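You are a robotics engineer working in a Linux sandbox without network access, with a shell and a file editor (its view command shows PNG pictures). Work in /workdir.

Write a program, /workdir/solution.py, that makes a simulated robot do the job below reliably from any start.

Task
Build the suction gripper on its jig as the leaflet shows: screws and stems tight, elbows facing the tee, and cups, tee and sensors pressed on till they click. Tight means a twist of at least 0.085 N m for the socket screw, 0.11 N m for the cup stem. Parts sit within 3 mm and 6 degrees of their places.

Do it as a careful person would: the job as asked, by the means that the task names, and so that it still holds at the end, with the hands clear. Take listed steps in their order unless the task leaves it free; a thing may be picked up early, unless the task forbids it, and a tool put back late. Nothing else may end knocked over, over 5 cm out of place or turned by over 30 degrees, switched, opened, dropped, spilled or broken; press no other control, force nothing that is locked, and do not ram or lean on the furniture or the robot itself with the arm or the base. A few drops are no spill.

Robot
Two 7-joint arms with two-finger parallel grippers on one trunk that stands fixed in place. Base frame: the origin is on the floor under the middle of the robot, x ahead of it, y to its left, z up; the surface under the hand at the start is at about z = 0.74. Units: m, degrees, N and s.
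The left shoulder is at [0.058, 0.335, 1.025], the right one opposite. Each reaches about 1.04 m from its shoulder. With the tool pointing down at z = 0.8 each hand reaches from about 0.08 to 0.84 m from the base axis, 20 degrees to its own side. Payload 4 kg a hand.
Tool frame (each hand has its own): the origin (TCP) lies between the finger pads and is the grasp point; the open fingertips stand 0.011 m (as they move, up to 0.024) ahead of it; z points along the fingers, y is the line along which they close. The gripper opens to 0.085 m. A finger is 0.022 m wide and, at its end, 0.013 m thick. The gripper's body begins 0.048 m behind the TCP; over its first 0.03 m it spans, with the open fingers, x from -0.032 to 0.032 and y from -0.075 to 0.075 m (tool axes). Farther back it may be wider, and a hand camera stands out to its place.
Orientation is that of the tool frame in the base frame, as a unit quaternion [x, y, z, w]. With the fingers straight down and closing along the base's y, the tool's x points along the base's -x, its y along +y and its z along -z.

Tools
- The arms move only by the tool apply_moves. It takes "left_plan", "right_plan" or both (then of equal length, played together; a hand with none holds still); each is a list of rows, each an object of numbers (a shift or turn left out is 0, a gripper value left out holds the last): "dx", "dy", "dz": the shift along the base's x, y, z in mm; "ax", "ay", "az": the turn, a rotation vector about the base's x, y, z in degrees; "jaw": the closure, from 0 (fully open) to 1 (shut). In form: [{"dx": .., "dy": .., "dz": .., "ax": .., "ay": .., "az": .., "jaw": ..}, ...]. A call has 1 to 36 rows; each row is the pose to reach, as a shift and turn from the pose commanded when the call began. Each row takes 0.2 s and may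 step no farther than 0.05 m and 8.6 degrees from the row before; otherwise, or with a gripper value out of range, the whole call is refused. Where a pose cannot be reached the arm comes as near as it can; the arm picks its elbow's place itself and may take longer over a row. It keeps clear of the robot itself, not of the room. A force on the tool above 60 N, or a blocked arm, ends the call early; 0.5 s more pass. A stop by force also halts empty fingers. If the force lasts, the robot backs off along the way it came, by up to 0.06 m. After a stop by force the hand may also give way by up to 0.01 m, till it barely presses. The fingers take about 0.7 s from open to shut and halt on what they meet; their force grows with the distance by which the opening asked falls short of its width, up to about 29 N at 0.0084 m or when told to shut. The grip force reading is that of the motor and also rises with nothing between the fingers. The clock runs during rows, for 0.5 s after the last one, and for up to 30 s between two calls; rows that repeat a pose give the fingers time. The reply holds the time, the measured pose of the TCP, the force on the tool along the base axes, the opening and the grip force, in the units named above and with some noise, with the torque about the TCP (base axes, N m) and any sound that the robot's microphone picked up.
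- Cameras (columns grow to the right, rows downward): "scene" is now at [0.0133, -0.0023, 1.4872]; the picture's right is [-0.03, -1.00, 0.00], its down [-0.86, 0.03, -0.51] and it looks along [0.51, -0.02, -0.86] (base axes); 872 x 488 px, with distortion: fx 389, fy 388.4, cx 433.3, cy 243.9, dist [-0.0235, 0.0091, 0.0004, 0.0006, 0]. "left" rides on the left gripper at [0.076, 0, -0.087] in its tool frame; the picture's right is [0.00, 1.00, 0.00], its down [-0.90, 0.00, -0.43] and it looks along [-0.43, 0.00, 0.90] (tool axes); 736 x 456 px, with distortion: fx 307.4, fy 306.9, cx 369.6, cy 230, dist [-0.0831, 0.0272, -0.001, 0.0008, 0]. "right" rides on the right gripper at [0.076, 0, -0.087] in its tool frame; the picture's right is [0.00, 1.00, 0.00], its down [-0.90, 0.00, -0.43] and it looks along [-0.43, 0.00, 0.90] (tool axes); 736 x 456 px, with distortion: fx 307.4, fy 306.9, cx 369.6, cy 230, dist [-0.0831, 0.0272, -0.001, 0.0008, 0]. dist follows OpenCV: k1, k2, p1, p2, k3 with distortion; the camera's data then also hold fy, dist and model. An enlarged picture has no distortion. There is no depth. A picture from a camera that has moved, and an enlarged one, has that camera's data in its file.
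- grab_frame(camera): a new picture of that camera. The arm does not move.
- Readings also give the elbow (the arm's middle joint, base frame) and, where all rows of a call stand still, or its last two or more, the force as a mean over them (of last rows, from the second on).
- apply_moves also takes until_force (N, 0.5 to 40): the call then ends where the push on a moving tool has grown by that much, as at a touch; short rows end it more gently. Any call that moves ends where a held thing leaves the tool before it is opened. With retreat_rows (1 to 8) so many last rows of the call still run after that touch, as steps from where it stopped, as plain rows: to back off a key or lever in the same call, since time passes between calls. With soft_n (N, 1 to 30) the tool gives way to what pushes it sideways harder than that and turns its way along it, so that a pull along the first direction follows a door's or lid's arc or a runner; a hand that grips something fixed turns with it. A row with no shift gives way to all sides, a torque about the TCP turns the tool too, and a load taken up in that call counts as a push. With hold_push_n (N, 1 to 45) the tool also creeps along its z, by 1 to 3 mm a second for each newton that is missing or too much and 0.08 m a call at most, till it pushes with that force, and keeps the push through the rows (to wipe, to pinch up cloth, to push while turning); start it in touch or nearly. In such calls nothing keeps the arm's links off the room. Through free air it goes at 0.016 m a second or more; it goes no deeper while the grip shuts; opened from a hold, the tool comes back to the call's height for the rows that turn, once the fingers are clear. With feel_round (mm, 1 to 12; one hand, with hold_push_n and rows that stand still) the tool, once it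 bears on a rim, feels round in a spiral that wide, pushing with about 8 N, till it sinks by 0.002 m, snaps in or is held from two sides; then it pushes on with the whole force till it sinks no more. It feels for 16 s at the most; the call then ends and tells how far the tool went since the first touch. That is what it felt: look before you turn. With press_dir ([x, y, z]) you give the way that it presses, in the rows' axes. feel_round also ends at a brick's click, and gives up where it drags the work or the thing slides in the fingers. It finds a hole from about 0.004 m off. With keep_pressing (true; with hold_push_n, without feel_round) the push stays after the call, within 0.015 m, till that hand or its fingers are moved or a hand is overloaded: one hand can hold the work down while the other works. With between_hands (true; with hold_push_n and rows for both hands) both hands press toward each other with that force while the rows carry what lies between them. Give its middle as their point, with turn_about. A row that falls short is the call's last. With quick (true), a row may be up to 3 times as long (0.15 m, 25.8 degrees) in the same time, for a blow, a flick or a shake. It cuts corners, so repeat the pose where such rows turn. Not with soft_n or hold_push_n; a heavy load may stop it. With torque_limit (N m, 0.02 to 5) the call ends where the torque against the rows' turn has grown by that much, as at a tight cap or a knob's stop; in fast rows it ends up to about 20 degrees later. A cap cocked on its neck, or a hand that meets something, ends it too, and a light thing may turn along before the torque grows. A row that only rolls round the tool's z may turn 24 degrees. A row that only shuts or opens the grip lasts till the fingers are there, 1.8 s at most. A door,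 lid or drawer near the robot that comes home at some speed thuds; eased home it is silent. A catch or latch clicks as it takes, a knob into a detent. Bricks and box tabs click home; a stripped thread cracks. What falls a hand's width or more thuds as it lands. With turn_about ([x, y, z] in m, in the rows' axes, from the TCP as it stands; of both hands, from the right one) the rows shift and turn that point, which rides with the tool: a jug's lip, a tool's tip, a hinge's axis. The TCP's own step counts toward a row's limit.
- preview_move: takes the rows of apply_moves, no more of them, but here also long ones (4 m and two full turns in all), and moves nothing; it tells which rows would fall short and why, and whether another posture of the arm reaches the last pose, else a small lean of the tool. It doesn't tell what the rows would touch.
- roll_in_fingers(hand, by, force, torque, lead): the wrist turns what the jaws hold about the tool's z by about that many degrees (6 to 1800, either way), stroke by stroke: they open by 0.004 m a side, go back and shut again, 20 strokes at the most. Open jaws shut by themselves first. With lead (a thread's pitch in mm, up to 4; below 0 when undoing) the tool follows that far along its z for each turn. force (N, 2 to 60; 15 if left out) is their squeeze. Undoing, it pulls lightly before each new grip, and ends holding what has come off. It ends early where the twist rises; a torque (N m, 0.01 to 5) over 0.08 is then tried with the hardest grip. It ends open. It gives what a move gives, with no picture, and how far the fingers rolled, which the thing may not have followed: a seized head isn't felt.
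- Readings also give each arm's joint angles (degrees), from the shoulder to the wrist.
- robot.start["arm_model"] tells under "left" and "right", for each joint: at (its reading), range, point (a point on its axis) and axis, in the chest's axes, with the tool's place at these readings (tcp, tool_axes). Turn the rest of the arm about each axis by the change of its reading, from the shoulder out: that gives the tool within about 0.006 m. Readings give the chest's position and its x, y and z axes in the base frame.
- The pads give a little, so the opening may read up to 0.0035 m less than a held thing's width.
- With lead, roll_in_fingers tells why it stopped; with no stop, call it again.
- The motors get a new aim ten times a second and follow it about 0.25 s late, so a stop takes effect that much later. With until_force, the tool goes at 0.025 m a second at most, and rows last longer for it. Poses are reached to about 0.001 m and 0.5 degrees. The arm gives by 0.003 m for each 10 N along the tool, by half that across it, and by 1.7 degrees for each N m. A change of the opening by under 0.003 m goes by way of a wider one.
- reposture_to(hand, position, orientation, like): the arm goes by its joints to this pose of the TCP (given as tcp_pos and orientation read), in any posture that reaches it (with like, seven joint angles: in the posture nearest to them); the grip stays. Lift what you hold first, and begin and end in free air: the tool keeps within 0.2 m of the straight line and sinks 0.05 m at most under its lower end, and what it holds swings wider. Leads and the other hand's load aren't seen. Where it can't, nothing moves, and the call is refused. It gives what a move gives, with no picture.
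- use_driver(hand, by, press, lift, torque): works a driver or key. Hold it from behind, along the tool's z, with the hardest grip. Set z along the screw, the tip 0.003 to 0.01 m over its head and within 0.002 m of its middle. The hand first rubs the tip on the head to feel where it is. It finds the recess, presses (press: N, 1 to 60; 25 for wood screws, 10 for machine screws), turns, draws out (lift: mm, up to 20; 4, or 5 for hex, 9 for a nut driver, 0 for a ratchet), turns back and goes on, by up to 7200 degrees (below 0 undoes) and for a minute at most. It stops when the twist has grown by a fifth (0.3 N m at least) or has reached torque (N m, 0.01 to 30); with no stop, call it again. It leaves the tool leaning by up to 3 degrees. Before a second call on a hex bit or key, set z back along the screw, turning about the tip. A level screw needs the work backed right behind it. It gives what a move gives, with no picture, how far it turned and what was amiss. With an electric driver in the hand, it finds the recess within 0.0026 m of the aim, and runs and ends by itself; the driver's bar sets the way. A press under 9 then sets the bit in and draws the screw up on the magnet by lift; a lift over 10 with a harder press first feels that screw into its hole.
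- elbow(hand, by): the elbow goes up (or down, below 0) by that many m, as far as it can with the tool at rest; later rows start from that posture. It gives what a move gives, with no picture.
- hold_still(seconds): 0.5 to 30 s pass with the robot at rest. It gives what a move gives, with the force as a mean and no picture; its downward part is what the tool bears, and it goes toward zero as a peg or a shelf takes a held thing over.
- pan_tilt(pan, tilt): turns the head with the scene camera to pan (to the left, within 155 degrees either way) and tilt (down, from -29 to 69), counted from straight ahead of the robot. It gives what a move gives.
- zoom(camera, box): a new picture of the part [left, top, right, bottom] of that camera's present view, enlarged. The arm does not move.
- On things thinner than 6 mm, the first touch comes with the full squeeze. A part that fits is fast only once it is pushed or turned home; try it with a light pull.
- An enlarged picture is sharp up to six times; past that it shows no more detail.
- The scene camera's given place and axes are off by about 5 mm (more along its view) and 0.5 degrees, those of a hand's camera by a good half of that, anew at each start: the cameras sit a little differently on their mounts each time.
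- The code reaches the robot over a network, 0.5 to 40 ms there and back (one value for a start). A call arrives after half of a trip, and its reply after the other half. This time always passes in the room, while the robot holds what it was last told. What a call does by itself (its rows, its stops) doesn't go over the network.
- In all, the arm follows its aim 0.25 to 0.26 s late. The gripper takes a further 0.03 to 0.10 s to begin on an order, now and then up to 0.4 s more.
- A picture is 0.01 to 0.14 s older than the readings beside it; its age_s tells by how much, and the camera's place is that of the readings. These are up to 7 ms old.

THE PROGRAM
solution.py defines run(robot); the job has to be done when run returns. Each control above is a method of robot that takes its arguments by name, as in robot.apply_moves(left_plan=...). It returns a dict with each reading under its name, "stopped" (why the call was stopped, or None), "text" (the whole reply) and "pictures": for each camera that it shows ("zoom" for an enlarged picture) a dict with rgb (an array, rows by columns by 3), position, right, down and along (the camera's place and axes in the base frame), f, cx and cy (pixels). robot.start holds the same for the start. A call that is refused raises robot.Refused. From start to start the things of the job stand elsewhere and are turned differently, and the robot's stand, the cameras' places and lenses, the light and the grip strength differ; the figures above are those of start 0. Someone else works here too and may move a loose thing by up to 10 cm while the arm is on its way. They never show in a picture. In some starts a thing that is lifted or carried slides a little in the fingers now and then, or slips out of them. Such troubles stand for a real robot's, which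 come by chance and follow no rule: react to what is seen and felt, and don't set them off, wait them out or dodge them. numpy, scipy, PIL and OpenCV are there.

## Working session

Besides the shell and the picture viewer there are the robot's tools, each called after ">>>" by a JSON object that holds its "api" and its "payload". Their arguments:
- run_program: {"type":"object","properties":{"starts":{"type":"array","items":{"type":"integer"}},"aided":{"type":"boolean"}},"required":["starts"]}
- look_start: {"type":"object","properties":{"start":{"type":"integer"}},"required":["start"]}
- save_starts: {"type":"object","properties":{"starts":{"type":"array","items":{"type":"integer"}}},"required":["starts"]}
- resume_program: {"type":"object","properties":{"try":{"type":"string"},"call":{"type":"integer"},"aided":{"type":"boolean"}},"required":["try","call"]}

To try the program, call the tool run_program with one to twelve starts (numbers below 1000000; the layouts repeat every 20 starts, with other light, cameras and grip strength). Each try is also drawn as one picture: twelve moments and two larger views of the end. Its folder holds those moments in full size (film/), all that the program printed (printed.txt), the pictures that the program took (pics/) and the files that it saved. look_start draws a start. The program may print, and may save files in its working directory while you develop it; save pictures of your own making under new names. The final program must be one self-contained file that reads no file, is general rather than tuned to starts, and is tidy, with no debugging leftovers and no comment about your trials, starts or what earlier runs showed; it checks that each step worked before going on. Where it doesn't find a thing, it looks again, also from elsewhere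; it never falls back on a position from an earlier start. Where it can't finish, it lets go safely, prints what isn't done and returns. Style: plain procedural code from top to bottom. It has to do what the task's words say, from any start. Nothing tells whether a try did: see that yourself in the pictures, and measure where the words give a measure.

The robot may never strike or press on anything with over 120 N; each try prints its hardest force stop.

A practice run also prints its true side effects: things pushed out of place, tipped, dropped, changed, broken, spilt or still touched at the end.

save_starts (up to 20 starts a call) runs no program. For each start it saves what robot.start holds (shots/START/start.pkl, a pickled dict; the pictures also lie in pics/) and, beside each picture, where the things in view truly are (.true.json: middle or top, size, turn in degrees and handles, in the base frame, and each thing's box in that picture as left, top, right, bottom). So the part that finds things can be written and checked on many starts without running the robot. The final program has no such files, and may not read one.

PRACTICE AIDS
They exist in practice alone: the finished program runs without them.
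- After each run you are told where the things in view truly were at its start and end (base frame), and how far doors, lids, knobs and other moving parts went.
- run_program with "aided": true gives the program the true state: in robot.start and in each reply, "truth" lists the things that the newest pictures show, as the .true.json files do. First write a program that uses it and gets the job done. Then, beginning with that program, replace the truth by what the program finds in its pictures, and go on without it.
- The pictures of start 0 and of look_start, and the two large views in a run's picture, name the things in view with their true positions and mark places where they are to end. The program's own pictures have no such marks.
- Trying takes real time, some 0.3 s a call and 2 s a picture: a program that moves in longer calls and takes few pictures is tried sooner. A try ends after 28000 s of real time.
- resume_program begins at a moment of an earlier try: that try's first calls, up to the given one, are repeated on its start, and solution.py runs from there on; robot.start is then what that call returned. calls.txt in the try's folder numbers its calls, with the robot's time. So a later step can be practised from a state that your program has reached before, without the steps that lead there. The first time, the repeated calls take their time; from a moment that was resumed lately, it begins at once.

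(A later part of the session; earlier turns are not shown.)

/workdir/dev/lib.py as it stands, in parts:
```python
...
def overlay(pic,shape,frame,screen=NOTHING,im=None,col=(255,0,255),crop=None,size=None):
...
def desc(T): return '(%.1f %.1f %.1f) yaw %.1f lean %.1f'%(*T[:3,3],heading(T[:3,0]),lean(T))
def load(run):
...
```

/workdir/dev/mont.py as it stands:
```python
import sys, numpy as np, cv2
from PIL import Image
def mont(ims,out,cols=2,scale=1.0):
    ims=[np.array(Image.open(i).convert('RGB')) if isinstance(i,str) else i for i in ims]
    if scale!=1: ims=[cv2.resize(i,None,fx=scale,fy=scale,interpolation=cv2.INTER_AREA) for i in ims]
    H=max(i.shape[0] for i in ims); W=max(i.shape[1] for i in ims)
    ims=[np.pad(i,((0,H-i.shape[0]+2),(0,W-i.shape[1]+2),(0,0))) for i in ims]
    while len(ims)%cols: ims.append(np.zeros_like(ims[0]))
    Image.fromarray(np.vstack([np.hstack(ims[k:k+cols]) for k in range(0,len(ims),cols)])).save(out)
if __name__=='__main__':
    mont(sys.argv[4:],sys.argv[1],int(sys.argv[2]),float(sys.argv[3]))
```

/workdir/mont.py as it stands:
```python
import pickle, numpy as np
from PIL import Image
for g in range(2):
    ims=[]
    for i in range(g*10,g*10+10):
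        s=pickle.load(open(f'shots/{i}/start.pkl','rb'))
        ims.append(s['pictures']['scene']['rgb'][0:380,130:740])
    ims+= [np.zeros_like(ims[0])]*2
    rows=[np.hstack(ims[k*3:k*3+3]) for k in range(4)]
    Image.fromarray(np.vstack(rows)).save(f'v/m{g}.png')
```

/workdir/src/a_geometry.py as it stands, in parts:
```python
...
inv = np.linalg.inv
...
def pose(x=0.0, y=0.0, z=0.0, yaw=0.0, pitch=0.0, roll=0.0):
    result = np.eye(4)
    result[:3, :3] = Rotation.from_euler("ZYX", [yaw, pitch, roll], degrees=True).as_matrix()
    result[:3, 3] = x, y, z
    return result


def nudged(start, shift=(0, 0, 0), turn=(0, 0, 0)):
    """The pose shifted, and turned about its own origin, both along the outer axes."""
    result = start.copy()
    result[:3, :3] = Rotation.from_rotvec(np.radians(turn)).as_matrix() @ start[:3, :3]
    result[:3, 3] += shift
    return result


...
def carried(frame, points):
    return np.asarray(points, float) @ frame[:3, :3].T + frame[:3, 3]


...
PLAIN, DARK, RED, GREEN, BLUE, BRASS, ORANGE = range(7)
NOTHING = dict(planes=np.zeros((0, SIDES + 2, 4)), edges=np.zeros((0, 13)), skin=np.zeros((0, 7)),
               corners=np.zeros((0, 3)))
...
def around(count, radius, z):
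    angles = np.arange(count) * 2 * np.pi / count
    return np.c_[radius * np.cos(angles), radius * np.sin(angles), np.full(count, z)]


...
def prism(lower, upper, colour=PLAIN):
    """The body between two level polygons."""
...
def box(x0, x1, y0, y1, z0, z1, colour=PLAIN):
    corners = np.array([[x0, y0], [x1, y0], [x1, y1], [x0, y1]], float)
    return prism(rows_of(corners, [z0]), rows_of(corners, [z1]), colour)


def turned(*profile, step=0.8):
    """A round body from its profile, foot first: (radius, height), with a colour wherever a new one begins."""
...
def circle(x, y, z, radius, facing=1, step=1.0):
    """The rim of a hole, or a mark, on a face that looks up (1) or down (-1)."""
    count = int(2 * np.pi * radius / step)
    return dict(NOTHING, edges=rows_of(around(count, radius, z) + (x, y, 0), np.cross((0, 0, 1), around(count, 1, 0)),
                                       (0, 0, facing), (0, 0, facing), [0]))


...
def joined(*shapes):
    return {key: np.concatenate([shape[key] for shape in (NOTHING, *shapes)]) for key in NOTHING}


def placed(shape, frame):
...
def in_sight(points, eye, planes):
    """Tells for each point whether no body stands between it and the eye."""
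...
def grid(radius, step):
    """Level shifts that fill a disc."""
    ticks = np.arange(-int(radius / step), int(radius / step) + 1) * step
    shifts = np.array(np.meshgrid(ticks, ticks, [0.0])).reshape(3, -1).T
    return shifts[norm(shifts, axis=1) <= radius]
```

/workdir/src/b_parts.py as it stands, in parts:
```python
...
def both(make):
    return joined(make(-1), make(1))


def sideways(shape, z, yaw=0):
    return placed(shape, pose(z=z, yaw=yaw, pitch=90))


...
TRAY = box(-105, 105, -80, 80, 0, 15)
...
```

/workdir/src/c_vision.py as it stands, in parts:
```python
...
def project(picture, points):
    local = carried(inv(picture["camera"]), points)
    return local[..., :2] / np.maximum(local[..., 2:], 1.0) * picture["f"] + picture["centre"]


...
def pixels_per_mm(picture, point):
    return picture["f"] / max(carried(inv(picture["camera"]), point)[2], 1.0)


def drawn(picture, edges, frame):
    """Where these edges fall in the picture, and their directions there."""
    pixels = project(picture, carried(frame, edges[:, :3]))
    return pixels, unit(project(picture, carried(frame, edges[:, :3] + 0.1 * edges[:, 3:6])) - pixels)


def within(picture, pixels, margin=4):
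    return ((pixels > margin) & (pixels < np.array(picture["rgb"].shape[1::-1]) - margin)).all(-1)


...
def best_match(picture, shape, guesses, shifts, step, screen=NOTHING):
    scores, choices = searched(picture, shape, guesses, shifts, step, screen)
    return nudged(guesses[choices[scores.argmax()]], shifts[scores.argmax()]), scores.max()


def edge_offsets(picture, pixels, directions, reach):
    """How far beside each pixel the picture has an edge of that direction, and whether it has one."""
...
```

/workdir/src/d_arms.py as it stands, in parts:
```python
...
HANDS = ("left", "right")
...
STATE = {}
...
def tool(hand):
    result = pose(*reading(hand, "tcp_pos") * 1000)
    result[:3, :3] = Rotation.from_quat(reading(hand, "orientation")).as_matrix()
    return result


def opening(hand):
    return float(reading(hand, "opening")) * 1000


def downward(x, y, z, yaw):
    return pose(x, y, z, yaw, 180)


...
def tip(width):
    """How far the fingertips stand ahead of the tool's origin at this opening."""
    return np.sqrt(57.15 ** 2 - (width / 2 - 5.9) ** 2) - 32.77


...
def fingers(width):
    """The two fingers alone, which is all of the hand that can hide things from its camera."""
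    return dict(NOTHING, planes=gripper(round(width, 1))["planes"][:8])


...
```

View /workdir/v/a.png

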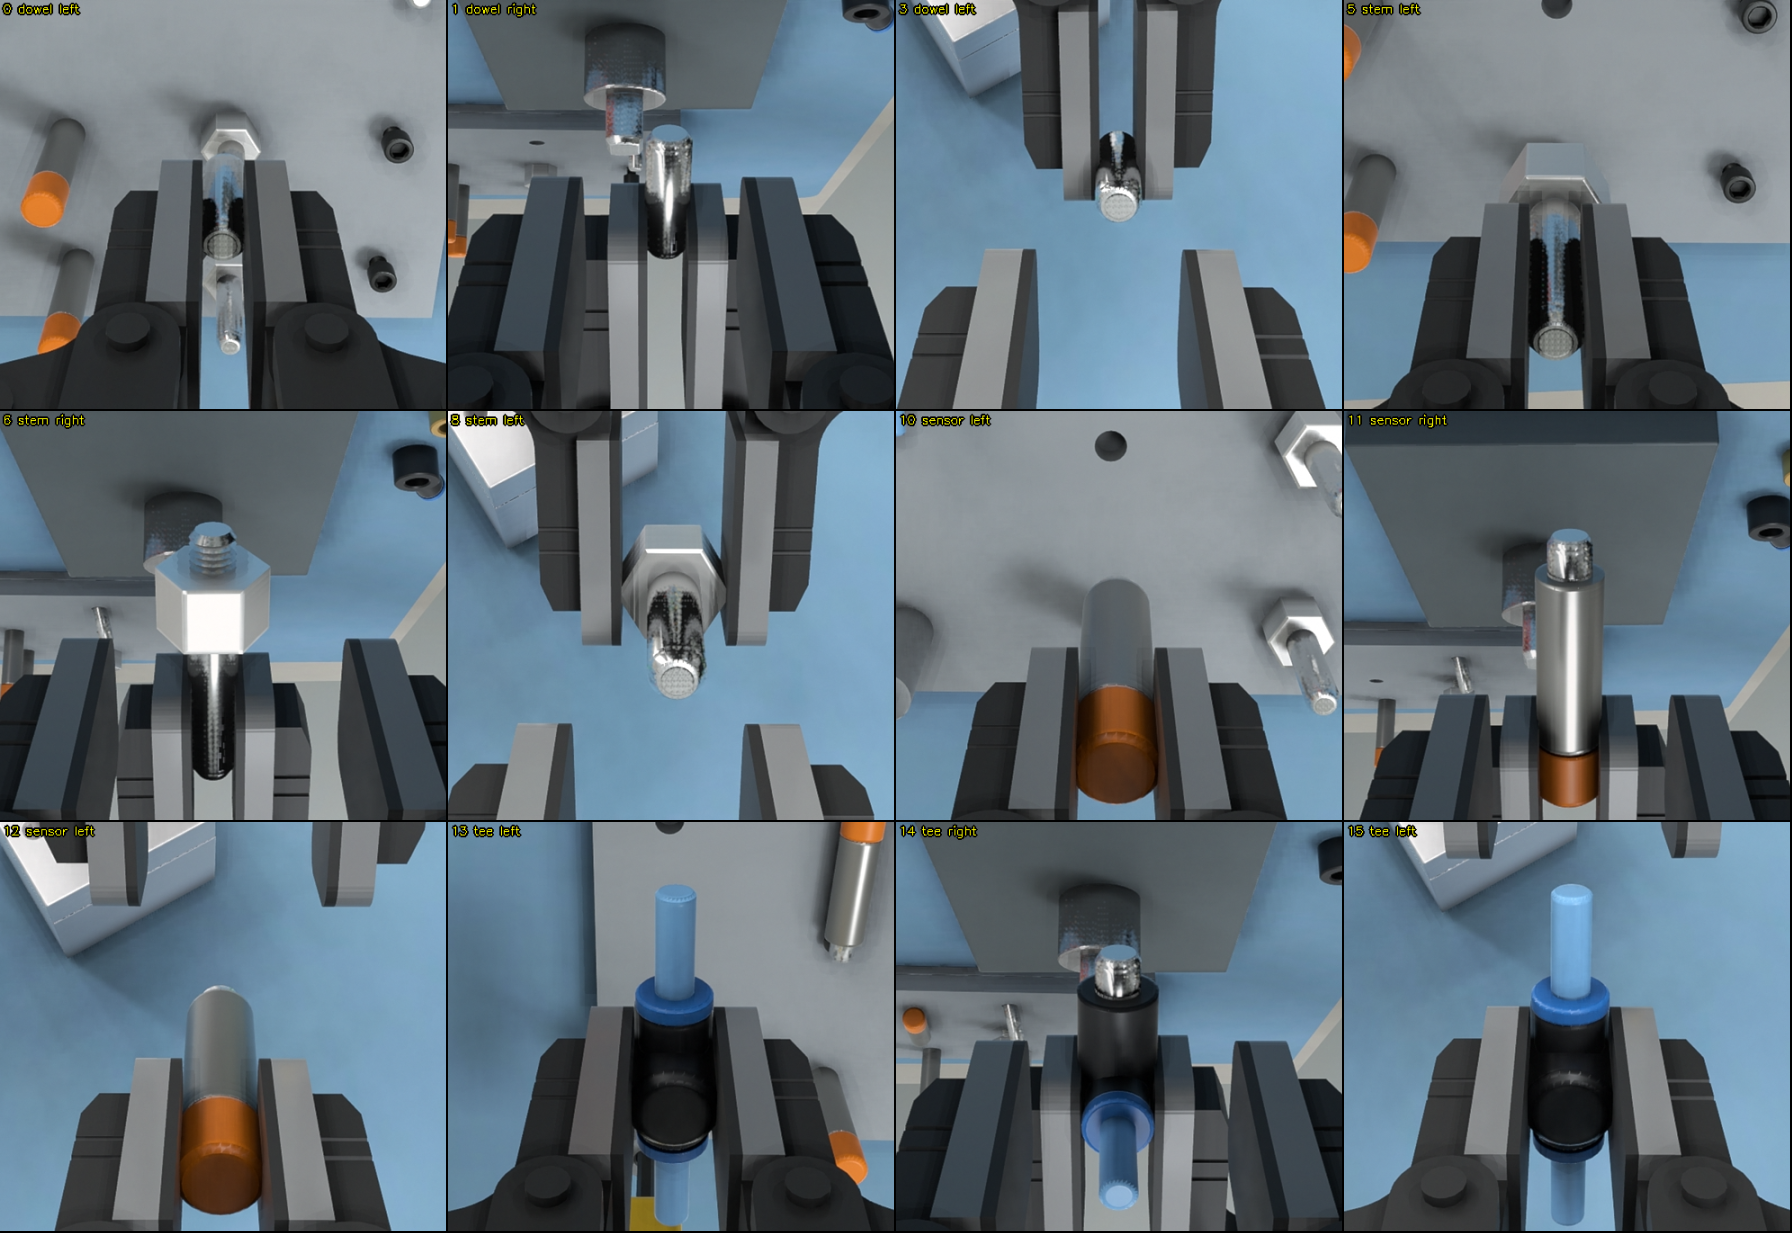

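```bash
cd /workdir && cat > dev/refine.py <<'E'
exec(open('/workdir/dev/lib.py').read())
def vis_idx(shape,frame,eye,screen):
    e=shape['edges']; oe=carried(inv(frame),eye); ray=oe-e[:,:3]
    a,b=(ray*e[:,6:9]).sum(1)>0,(ray*e[:,9:12]).sum(1)>0
    i=np.nonzero(np.where(e[:,12]>0,a^b,a|b))[0]
    i=i[in_sight(e[i,:3],oe,shape['planes'])]
    return i[in_sight(carried(frame,e[i,:3]),eye,screen['planes'])]
def refine(make,params,views,sig=0.7,reaches=(1.5,1.0,0.7,0.5,0.4,0.35,0.35),gslack=(3,3,3,.3,.3,3),vslack=.45):
    """views: dicts pic, frame, screen, group (shared pose correction)"""
    names=list(params); x=np.array([params[n] for n in names],float); x0=x.copy()
    groups=sorted({v['group'] for v in views}); nv=len(views); N=len(x)+6*len(groups)+3*nv; tot=np.zeros(N)
    pri=np.r_[np.full(len(x),sig),np.tile(gslack,len(groups)),np.concatenate([np.full(3,v.get('slack',vslack)) for v in views])]
    for reach in reaches:
        sh=make(**dict(zip(names,x))); D=[]
        for k in range(len(x)):
            for eps in (1e-3,-1e-3):
                y=x.copy(); y[k]+=eps; e=make(**dict(zip(names,y)))['edges']
                if len(e)==len(sh['edges']): D.append((e[:,:3]-sh['edges'][:,:3])/eps); break
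            else: D.append(0*sh['edges'][:,:3])
        A=[];B=[];W=[]
        for vi,v in enumerate(views):
            p,F=v['pic'],v['frame']; i=vis_idx(sh,F,p['camera'][:3,3],v.get('screen',NOTHING))
            px,dr=drawn(p,sh['edges'][i],F); ok=within(p,px); i,px,dr=i[ok],px[ok],dr[ok]
            if len(i)<5: continue
            pts=carried(F,sh['edges'][i,:3]); sc=pixels_per_mm(p,pts.mean(0)); wd=max(reach*sc,2)
            off,nm,me=edge_offsets(p,px,dr,np.ceil(wd))
            pull=np.stack([((project(p,pts+a*.01)-px)*nm).sum(1)*100 for a in np.eye(3)],1)
            J=np.zeros((len(i),N))
            for k in range(len(x)): J[:,k]=(pull*(D[k][i]@F[:3,:3].T)).sum(1)
            g=len(x)+6*groups.index(v['group']); own=pull@F[:3,:3]
            J[:,g:g+3]=own; J[:,g+3:g+6]=np.radians(np.cross(sh['edges'][i,:3],own)); o=len(x)+6*len(groups)+3*vi; J[:,o:o+3]=pull
            A.append(J/wd);B.append(off/wd);W.append(me)
        A,B,W=map(np.concatenate,(A,B,W)); st=np.zeros(N)
        for _ in range(8):
            w=W/(1+(3*(B-A@st))**2)**2*2; H=A.T*w@A+np.diag(pri**-2.); st=np.linalg.solve(H,A.T*w@B-tot/pri**2)
        tot+=st; x=x+st[:len(x)]
        for vi,v in enumerate(views):
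            g=len(x)+6*groups.index(v['group']); o=len(x)+6*len(groups)+3*vi
            v['frame']=nudged(v['frame']@nudged(np.eye(4),st[g:g+3],st[g+3:g+6]),st[o:o+3])
    sd=np.sqrt(np.diag(np.linalg.inv(H)))
    print(' '.join('%s=%.2f(%.2f)'%(n,a,s) for n,a,s in zip(names,x,sd)))
    return make(**dict(zip(names,x)))
def show(sh,views,out,cols=6,size=300,crop=1.35):
    mont([overlay(v['pic'],sh,v['frame'],v.get('screen',NOTHING),crop=crop,size=size) for v in views],out,cols)
def hand_screen(p):
    STATE['reading']=p['reading']; return joined(*(placed(fingers(opening(h)),tool(h) if h!=p['source'] else p['tool']) for h in HANDS))
E
cat > /tmp/a.py <<'E'
exec(open('/workdir/dev/refine.py').read())
P=load('/workdir/runs/018_start0')
T=[p for p in P if p['tag']=='tray']; J=[p for p in P if p['tag']=='jig']
V=[dict(pic=p,frame=pose(490.3,264,740,-3.1),screen=hand_screen(p),group=0) for p in T[::6]]
sh=refine(lambda a,b,h:box(-a,a,-b,b,0,h),dict(a=105,b=80,h=15),V,sig=2,reaches=(4,3,2,1.5,1,1,.7,.7),gslack=(5,5,.01,.01,.01,3),vslack=.6)
for v in V: print(desc(v['frame']))
V2=[dict(pic=p,frame=pose(410.2,50.5,740,90),screen=hand_screen(p),group=0) for p in J]
def jig(a,b,h,r,s,r2,t,f):
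    return joined(box(-a,a,-b,b,0,h),turned((r,h),(r,s)),box(-r2,r2,-f,f,s,t))
sh2=refine(jig,dict(a=95,b=60,h=15,r=16,s=42,r2=7,t=62,f=7),V2,sig=2,reaches=(3,2,1.5,1,1,.7,.7),gslack=(5,5,.01,.01,.01,3),vslack=.6)
for v in V2: print(desc(v['frame']))
mont([overlay(v['pic'],sh,v['frame'],v['screen']) for v in V[:2]]+[overlay(v['pic'],sh2,v['frame'],v['screen']) for v in V2],'v/a.png',3,0.85)
E
python3 /tmp/a.py
```

```text
a=105.16(0.20) b=80.20(0.15) h=13.13(0.50)
(492.5 263.5 739.9) yaw -3.6 lean 0.0
(491.7 263.0 739.4) yaw -3.6 lean 0.0
(492.5 263.3 740.3) yaw -3.6 lean 0.0
(492.6 264.2 740.2) yaw -3.6 lean 0.0
a=94.47(0.28) b=59.39(0.18) h=15.81(0.57) r=15.81(0.05) s=41.77(0.50) r2=7.97(0.08) t=61.97(0.47) f=5.71(0.06)
(410.5 50.5 740.2) yaw 90.1 lean 0.0
(410.3 50.9 740.2) yaw 90.1 lean 0.0
(408.6 48.7 740.0) yaw 90.1 lean 0.0
(409.0 48.9 739.7) yaw 90.1 lean 0.0
```

View /workdir/v/a.png

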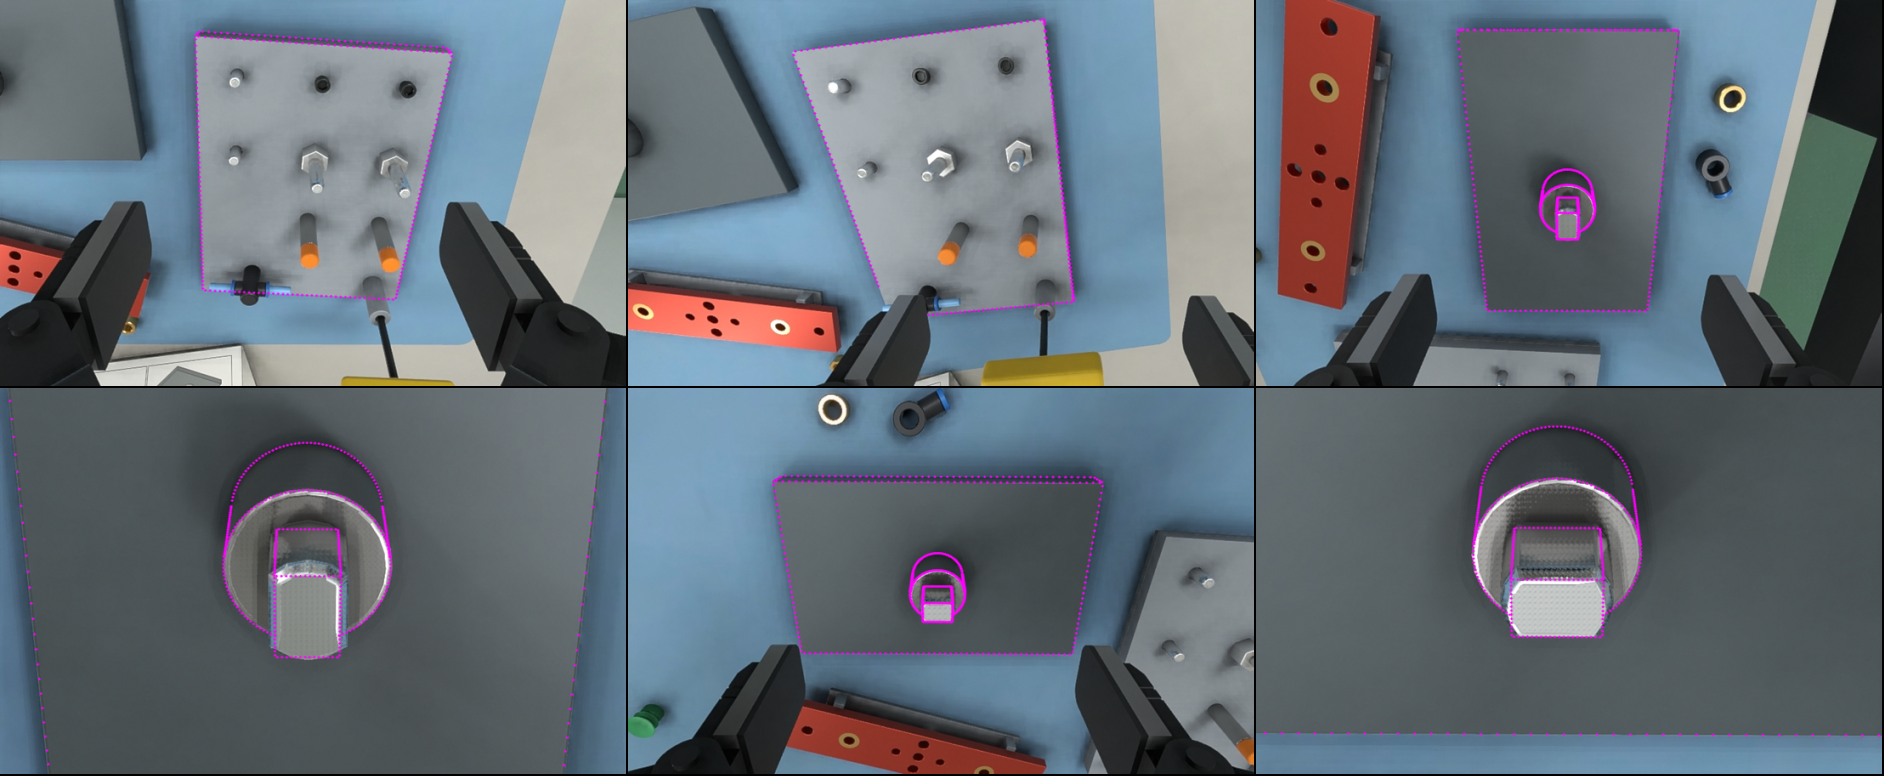

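```bash
cd /workdir && cat > /tmp/a.py <<'E'
exec(open('/workdir/dev/refine.py').read())
T=[p for p in load('/workdir/runs/018_start0') if p['tag']=='tray']; Q=load('/workdir/runs/019_start0')
tray=placed(TRAY,pose(492.3,263.5,740,-3.6))
def views(name,k,xy,foot,grip,w,yaw,shape):
    V=[]
    for p in T[k::6]:
        sc=joined(hand_screen(p),tray); f,_=best_match(p,shape,[pose(*xy,foot,yaw)],grid(4,.5),.6,sc)
        V.append(dict(pic=p,frame=f,screen=sc,group=0,slack=.5)); print(np.round(carried(inv(pose(492.3,263.5,740,-3.6)),f[:3,3]),1),end=' ')
    held=inv(downward(0,0,grip+tip(w),87))@pose(0,0,foot,yaw)
    S=[p for p in Q if p['tag']==name][:3]
    for p in S:
        STATE['reading']=p['reading']; sc=hand_screen(p); g=(p['tool'] if p['source']=='left' else tool('left'))@held
        sh=np.vstack([grid(3,.5)+(0,0,z) for z in np.arange(-3,3.1,.5)]) if p['source']=='right' else grid(2,.4)@g[:3,:3].T
        f,_=best_match(p,shape,[g],sh,.5,sc)
        V.append(dict(pic=p,frame=f,screen=sc,group=1,slack=1.0))
    print(); return V
ims=[]
def go(name,k,xy,foot,grip,w,yaw,make,par):
    V=views(name,k,xy,foot,grip,w,yaw,make(**par)); sh=refine(make,par,V,reaches=(1,.8,.6,.5,.4,.3,.3),gslack=(1,1,.5,.5,.5,3))
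    V=[V[i] for i in ((0,1,2,3,0,1) if len(V)<6 else (0,2,3,4,5,6))]
    ims.extend(overlay(v['pic'],sh,v['frame'],v['screen'],crop=1.2,size=310) for v in V)
go('dowel',5,(463,211),745,760,8,0,lambda r,c,h:turned((c,0),(r,h),(r,24-h),(c,24)),dict(r=4,c=2.8,h=1.5))
go('screw',1,(411,269),745,760,8,0,lambda r,a,R,c,h,s:joined(turned((r,0,DARK),(r,a),(R,a),(R,20-h),(c,20)),circle(0,0,20,s)),dict(r=3,a=14,R=5,c=4.4,h=.6,s=2.7))
go('stem',2,(466,265),747,775,8.8,-3.6,lambda c0,r0,R,b,r,c,h:joined(turned((c0,0),(r0,1.2),(r0,8)),prism(around(6,R,8),around(6,R,b)),turned((r,b),(r,50-h),(c,50))),dict(c0=2.8,r0=3.9,R=9.8,b=20,r=4.4,c=3,h=1.5))
go('sensor',3,(521,262),747,785,12,0,lambda c0,r0,a,r,b,c,h:turned((c0,0),(r0,1.2),(r0,a),(r,a),(r,b,ORANGE),(r,53-h),(c,53)),dict(c0=2.8,r0=4,a=8,r=6,b=41,c=5,h=1))
go('tee',4,(572,219),747,768,14,86.4,lambda c0,r0,r,t,c,z,ra,a,rc,b,rt,l:joined(turned((c0,0),(r0,1.2),(r0,8),(r,8,DARK),(r,t-.7),(c,t)),both(lambda s:sideways(turned((ra,4,DARK),(ra,a),(rc,a+.1,BLUE),(rc,b),(rt,b,PLAIN),(rt,l)),z,90+90*s))),dict(c0=2.8,r0=4,r=7,t=36,c=6.3,z=25.5,ra=5.5,a=12.5,rc=6,b=14.5,rt=3,l=30.5))
mont(ims,'v/a.png',6)
E
python3 /tmp/a.py
```

```text
[-27.4 -54.3   5. ] [-28.  -53.9   5. ] [-26.9 -54.8   5. ] [-25.9 -54.2   5. ] 
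r=3.74(0.03) c=2.92(0.13) h=1.31(0.18)
[-82.   -0.1   5. ] [-82.5   0.3   5. ] [-80.9  -1.6   5. ] [-82.    0.9   5. ] 
r=3.00(0.70) a=14.05(0.23) R=4.79(0.03) c=4.40(0.70) h=0.25(0.20) s=3.18(0.05)
[-27.9   0.3   7. ] [-27.8  -0.2   7. ] [-26.8  -0.7   7. ] [-26.4   0.3   7. ] 
c0=2.77(0.45) r0=3.99(0.08) R=9.75(0.03) b=20.10(0.11) r=4.44(0.02) c=3.38(0.30) h=1.46(0.19)
[27.7  0.2  7. ] [27.3 -0.3  7. ] [28.3 -0.2  7. ] [28.2  0.8  7. ] 
c0=2.88(0.29) r0=3.88(0.06) a=7.06(0.17) r=5.94(0.02) b=40.82(0.19) c=5.42(0.23) h=0.64(0.20)
[ 81.4 -40.    7. ] [ 81.4 -41.    7. ] [ 82.4 -40.4   7. ] [ 82.3 -39.4   7. ] 
c0=2.44(0.22) r0=3.62(0.08) r=6.97(0.03) t=35.98(0.18) c=6.44(0.13) z=25.81(0.11) ra=5.78(0.04) a=11.91(0.03) rc=5.90(0.03) b=14.06(0.04) rt=2.97(0.02) l=30.71(0.06)
```

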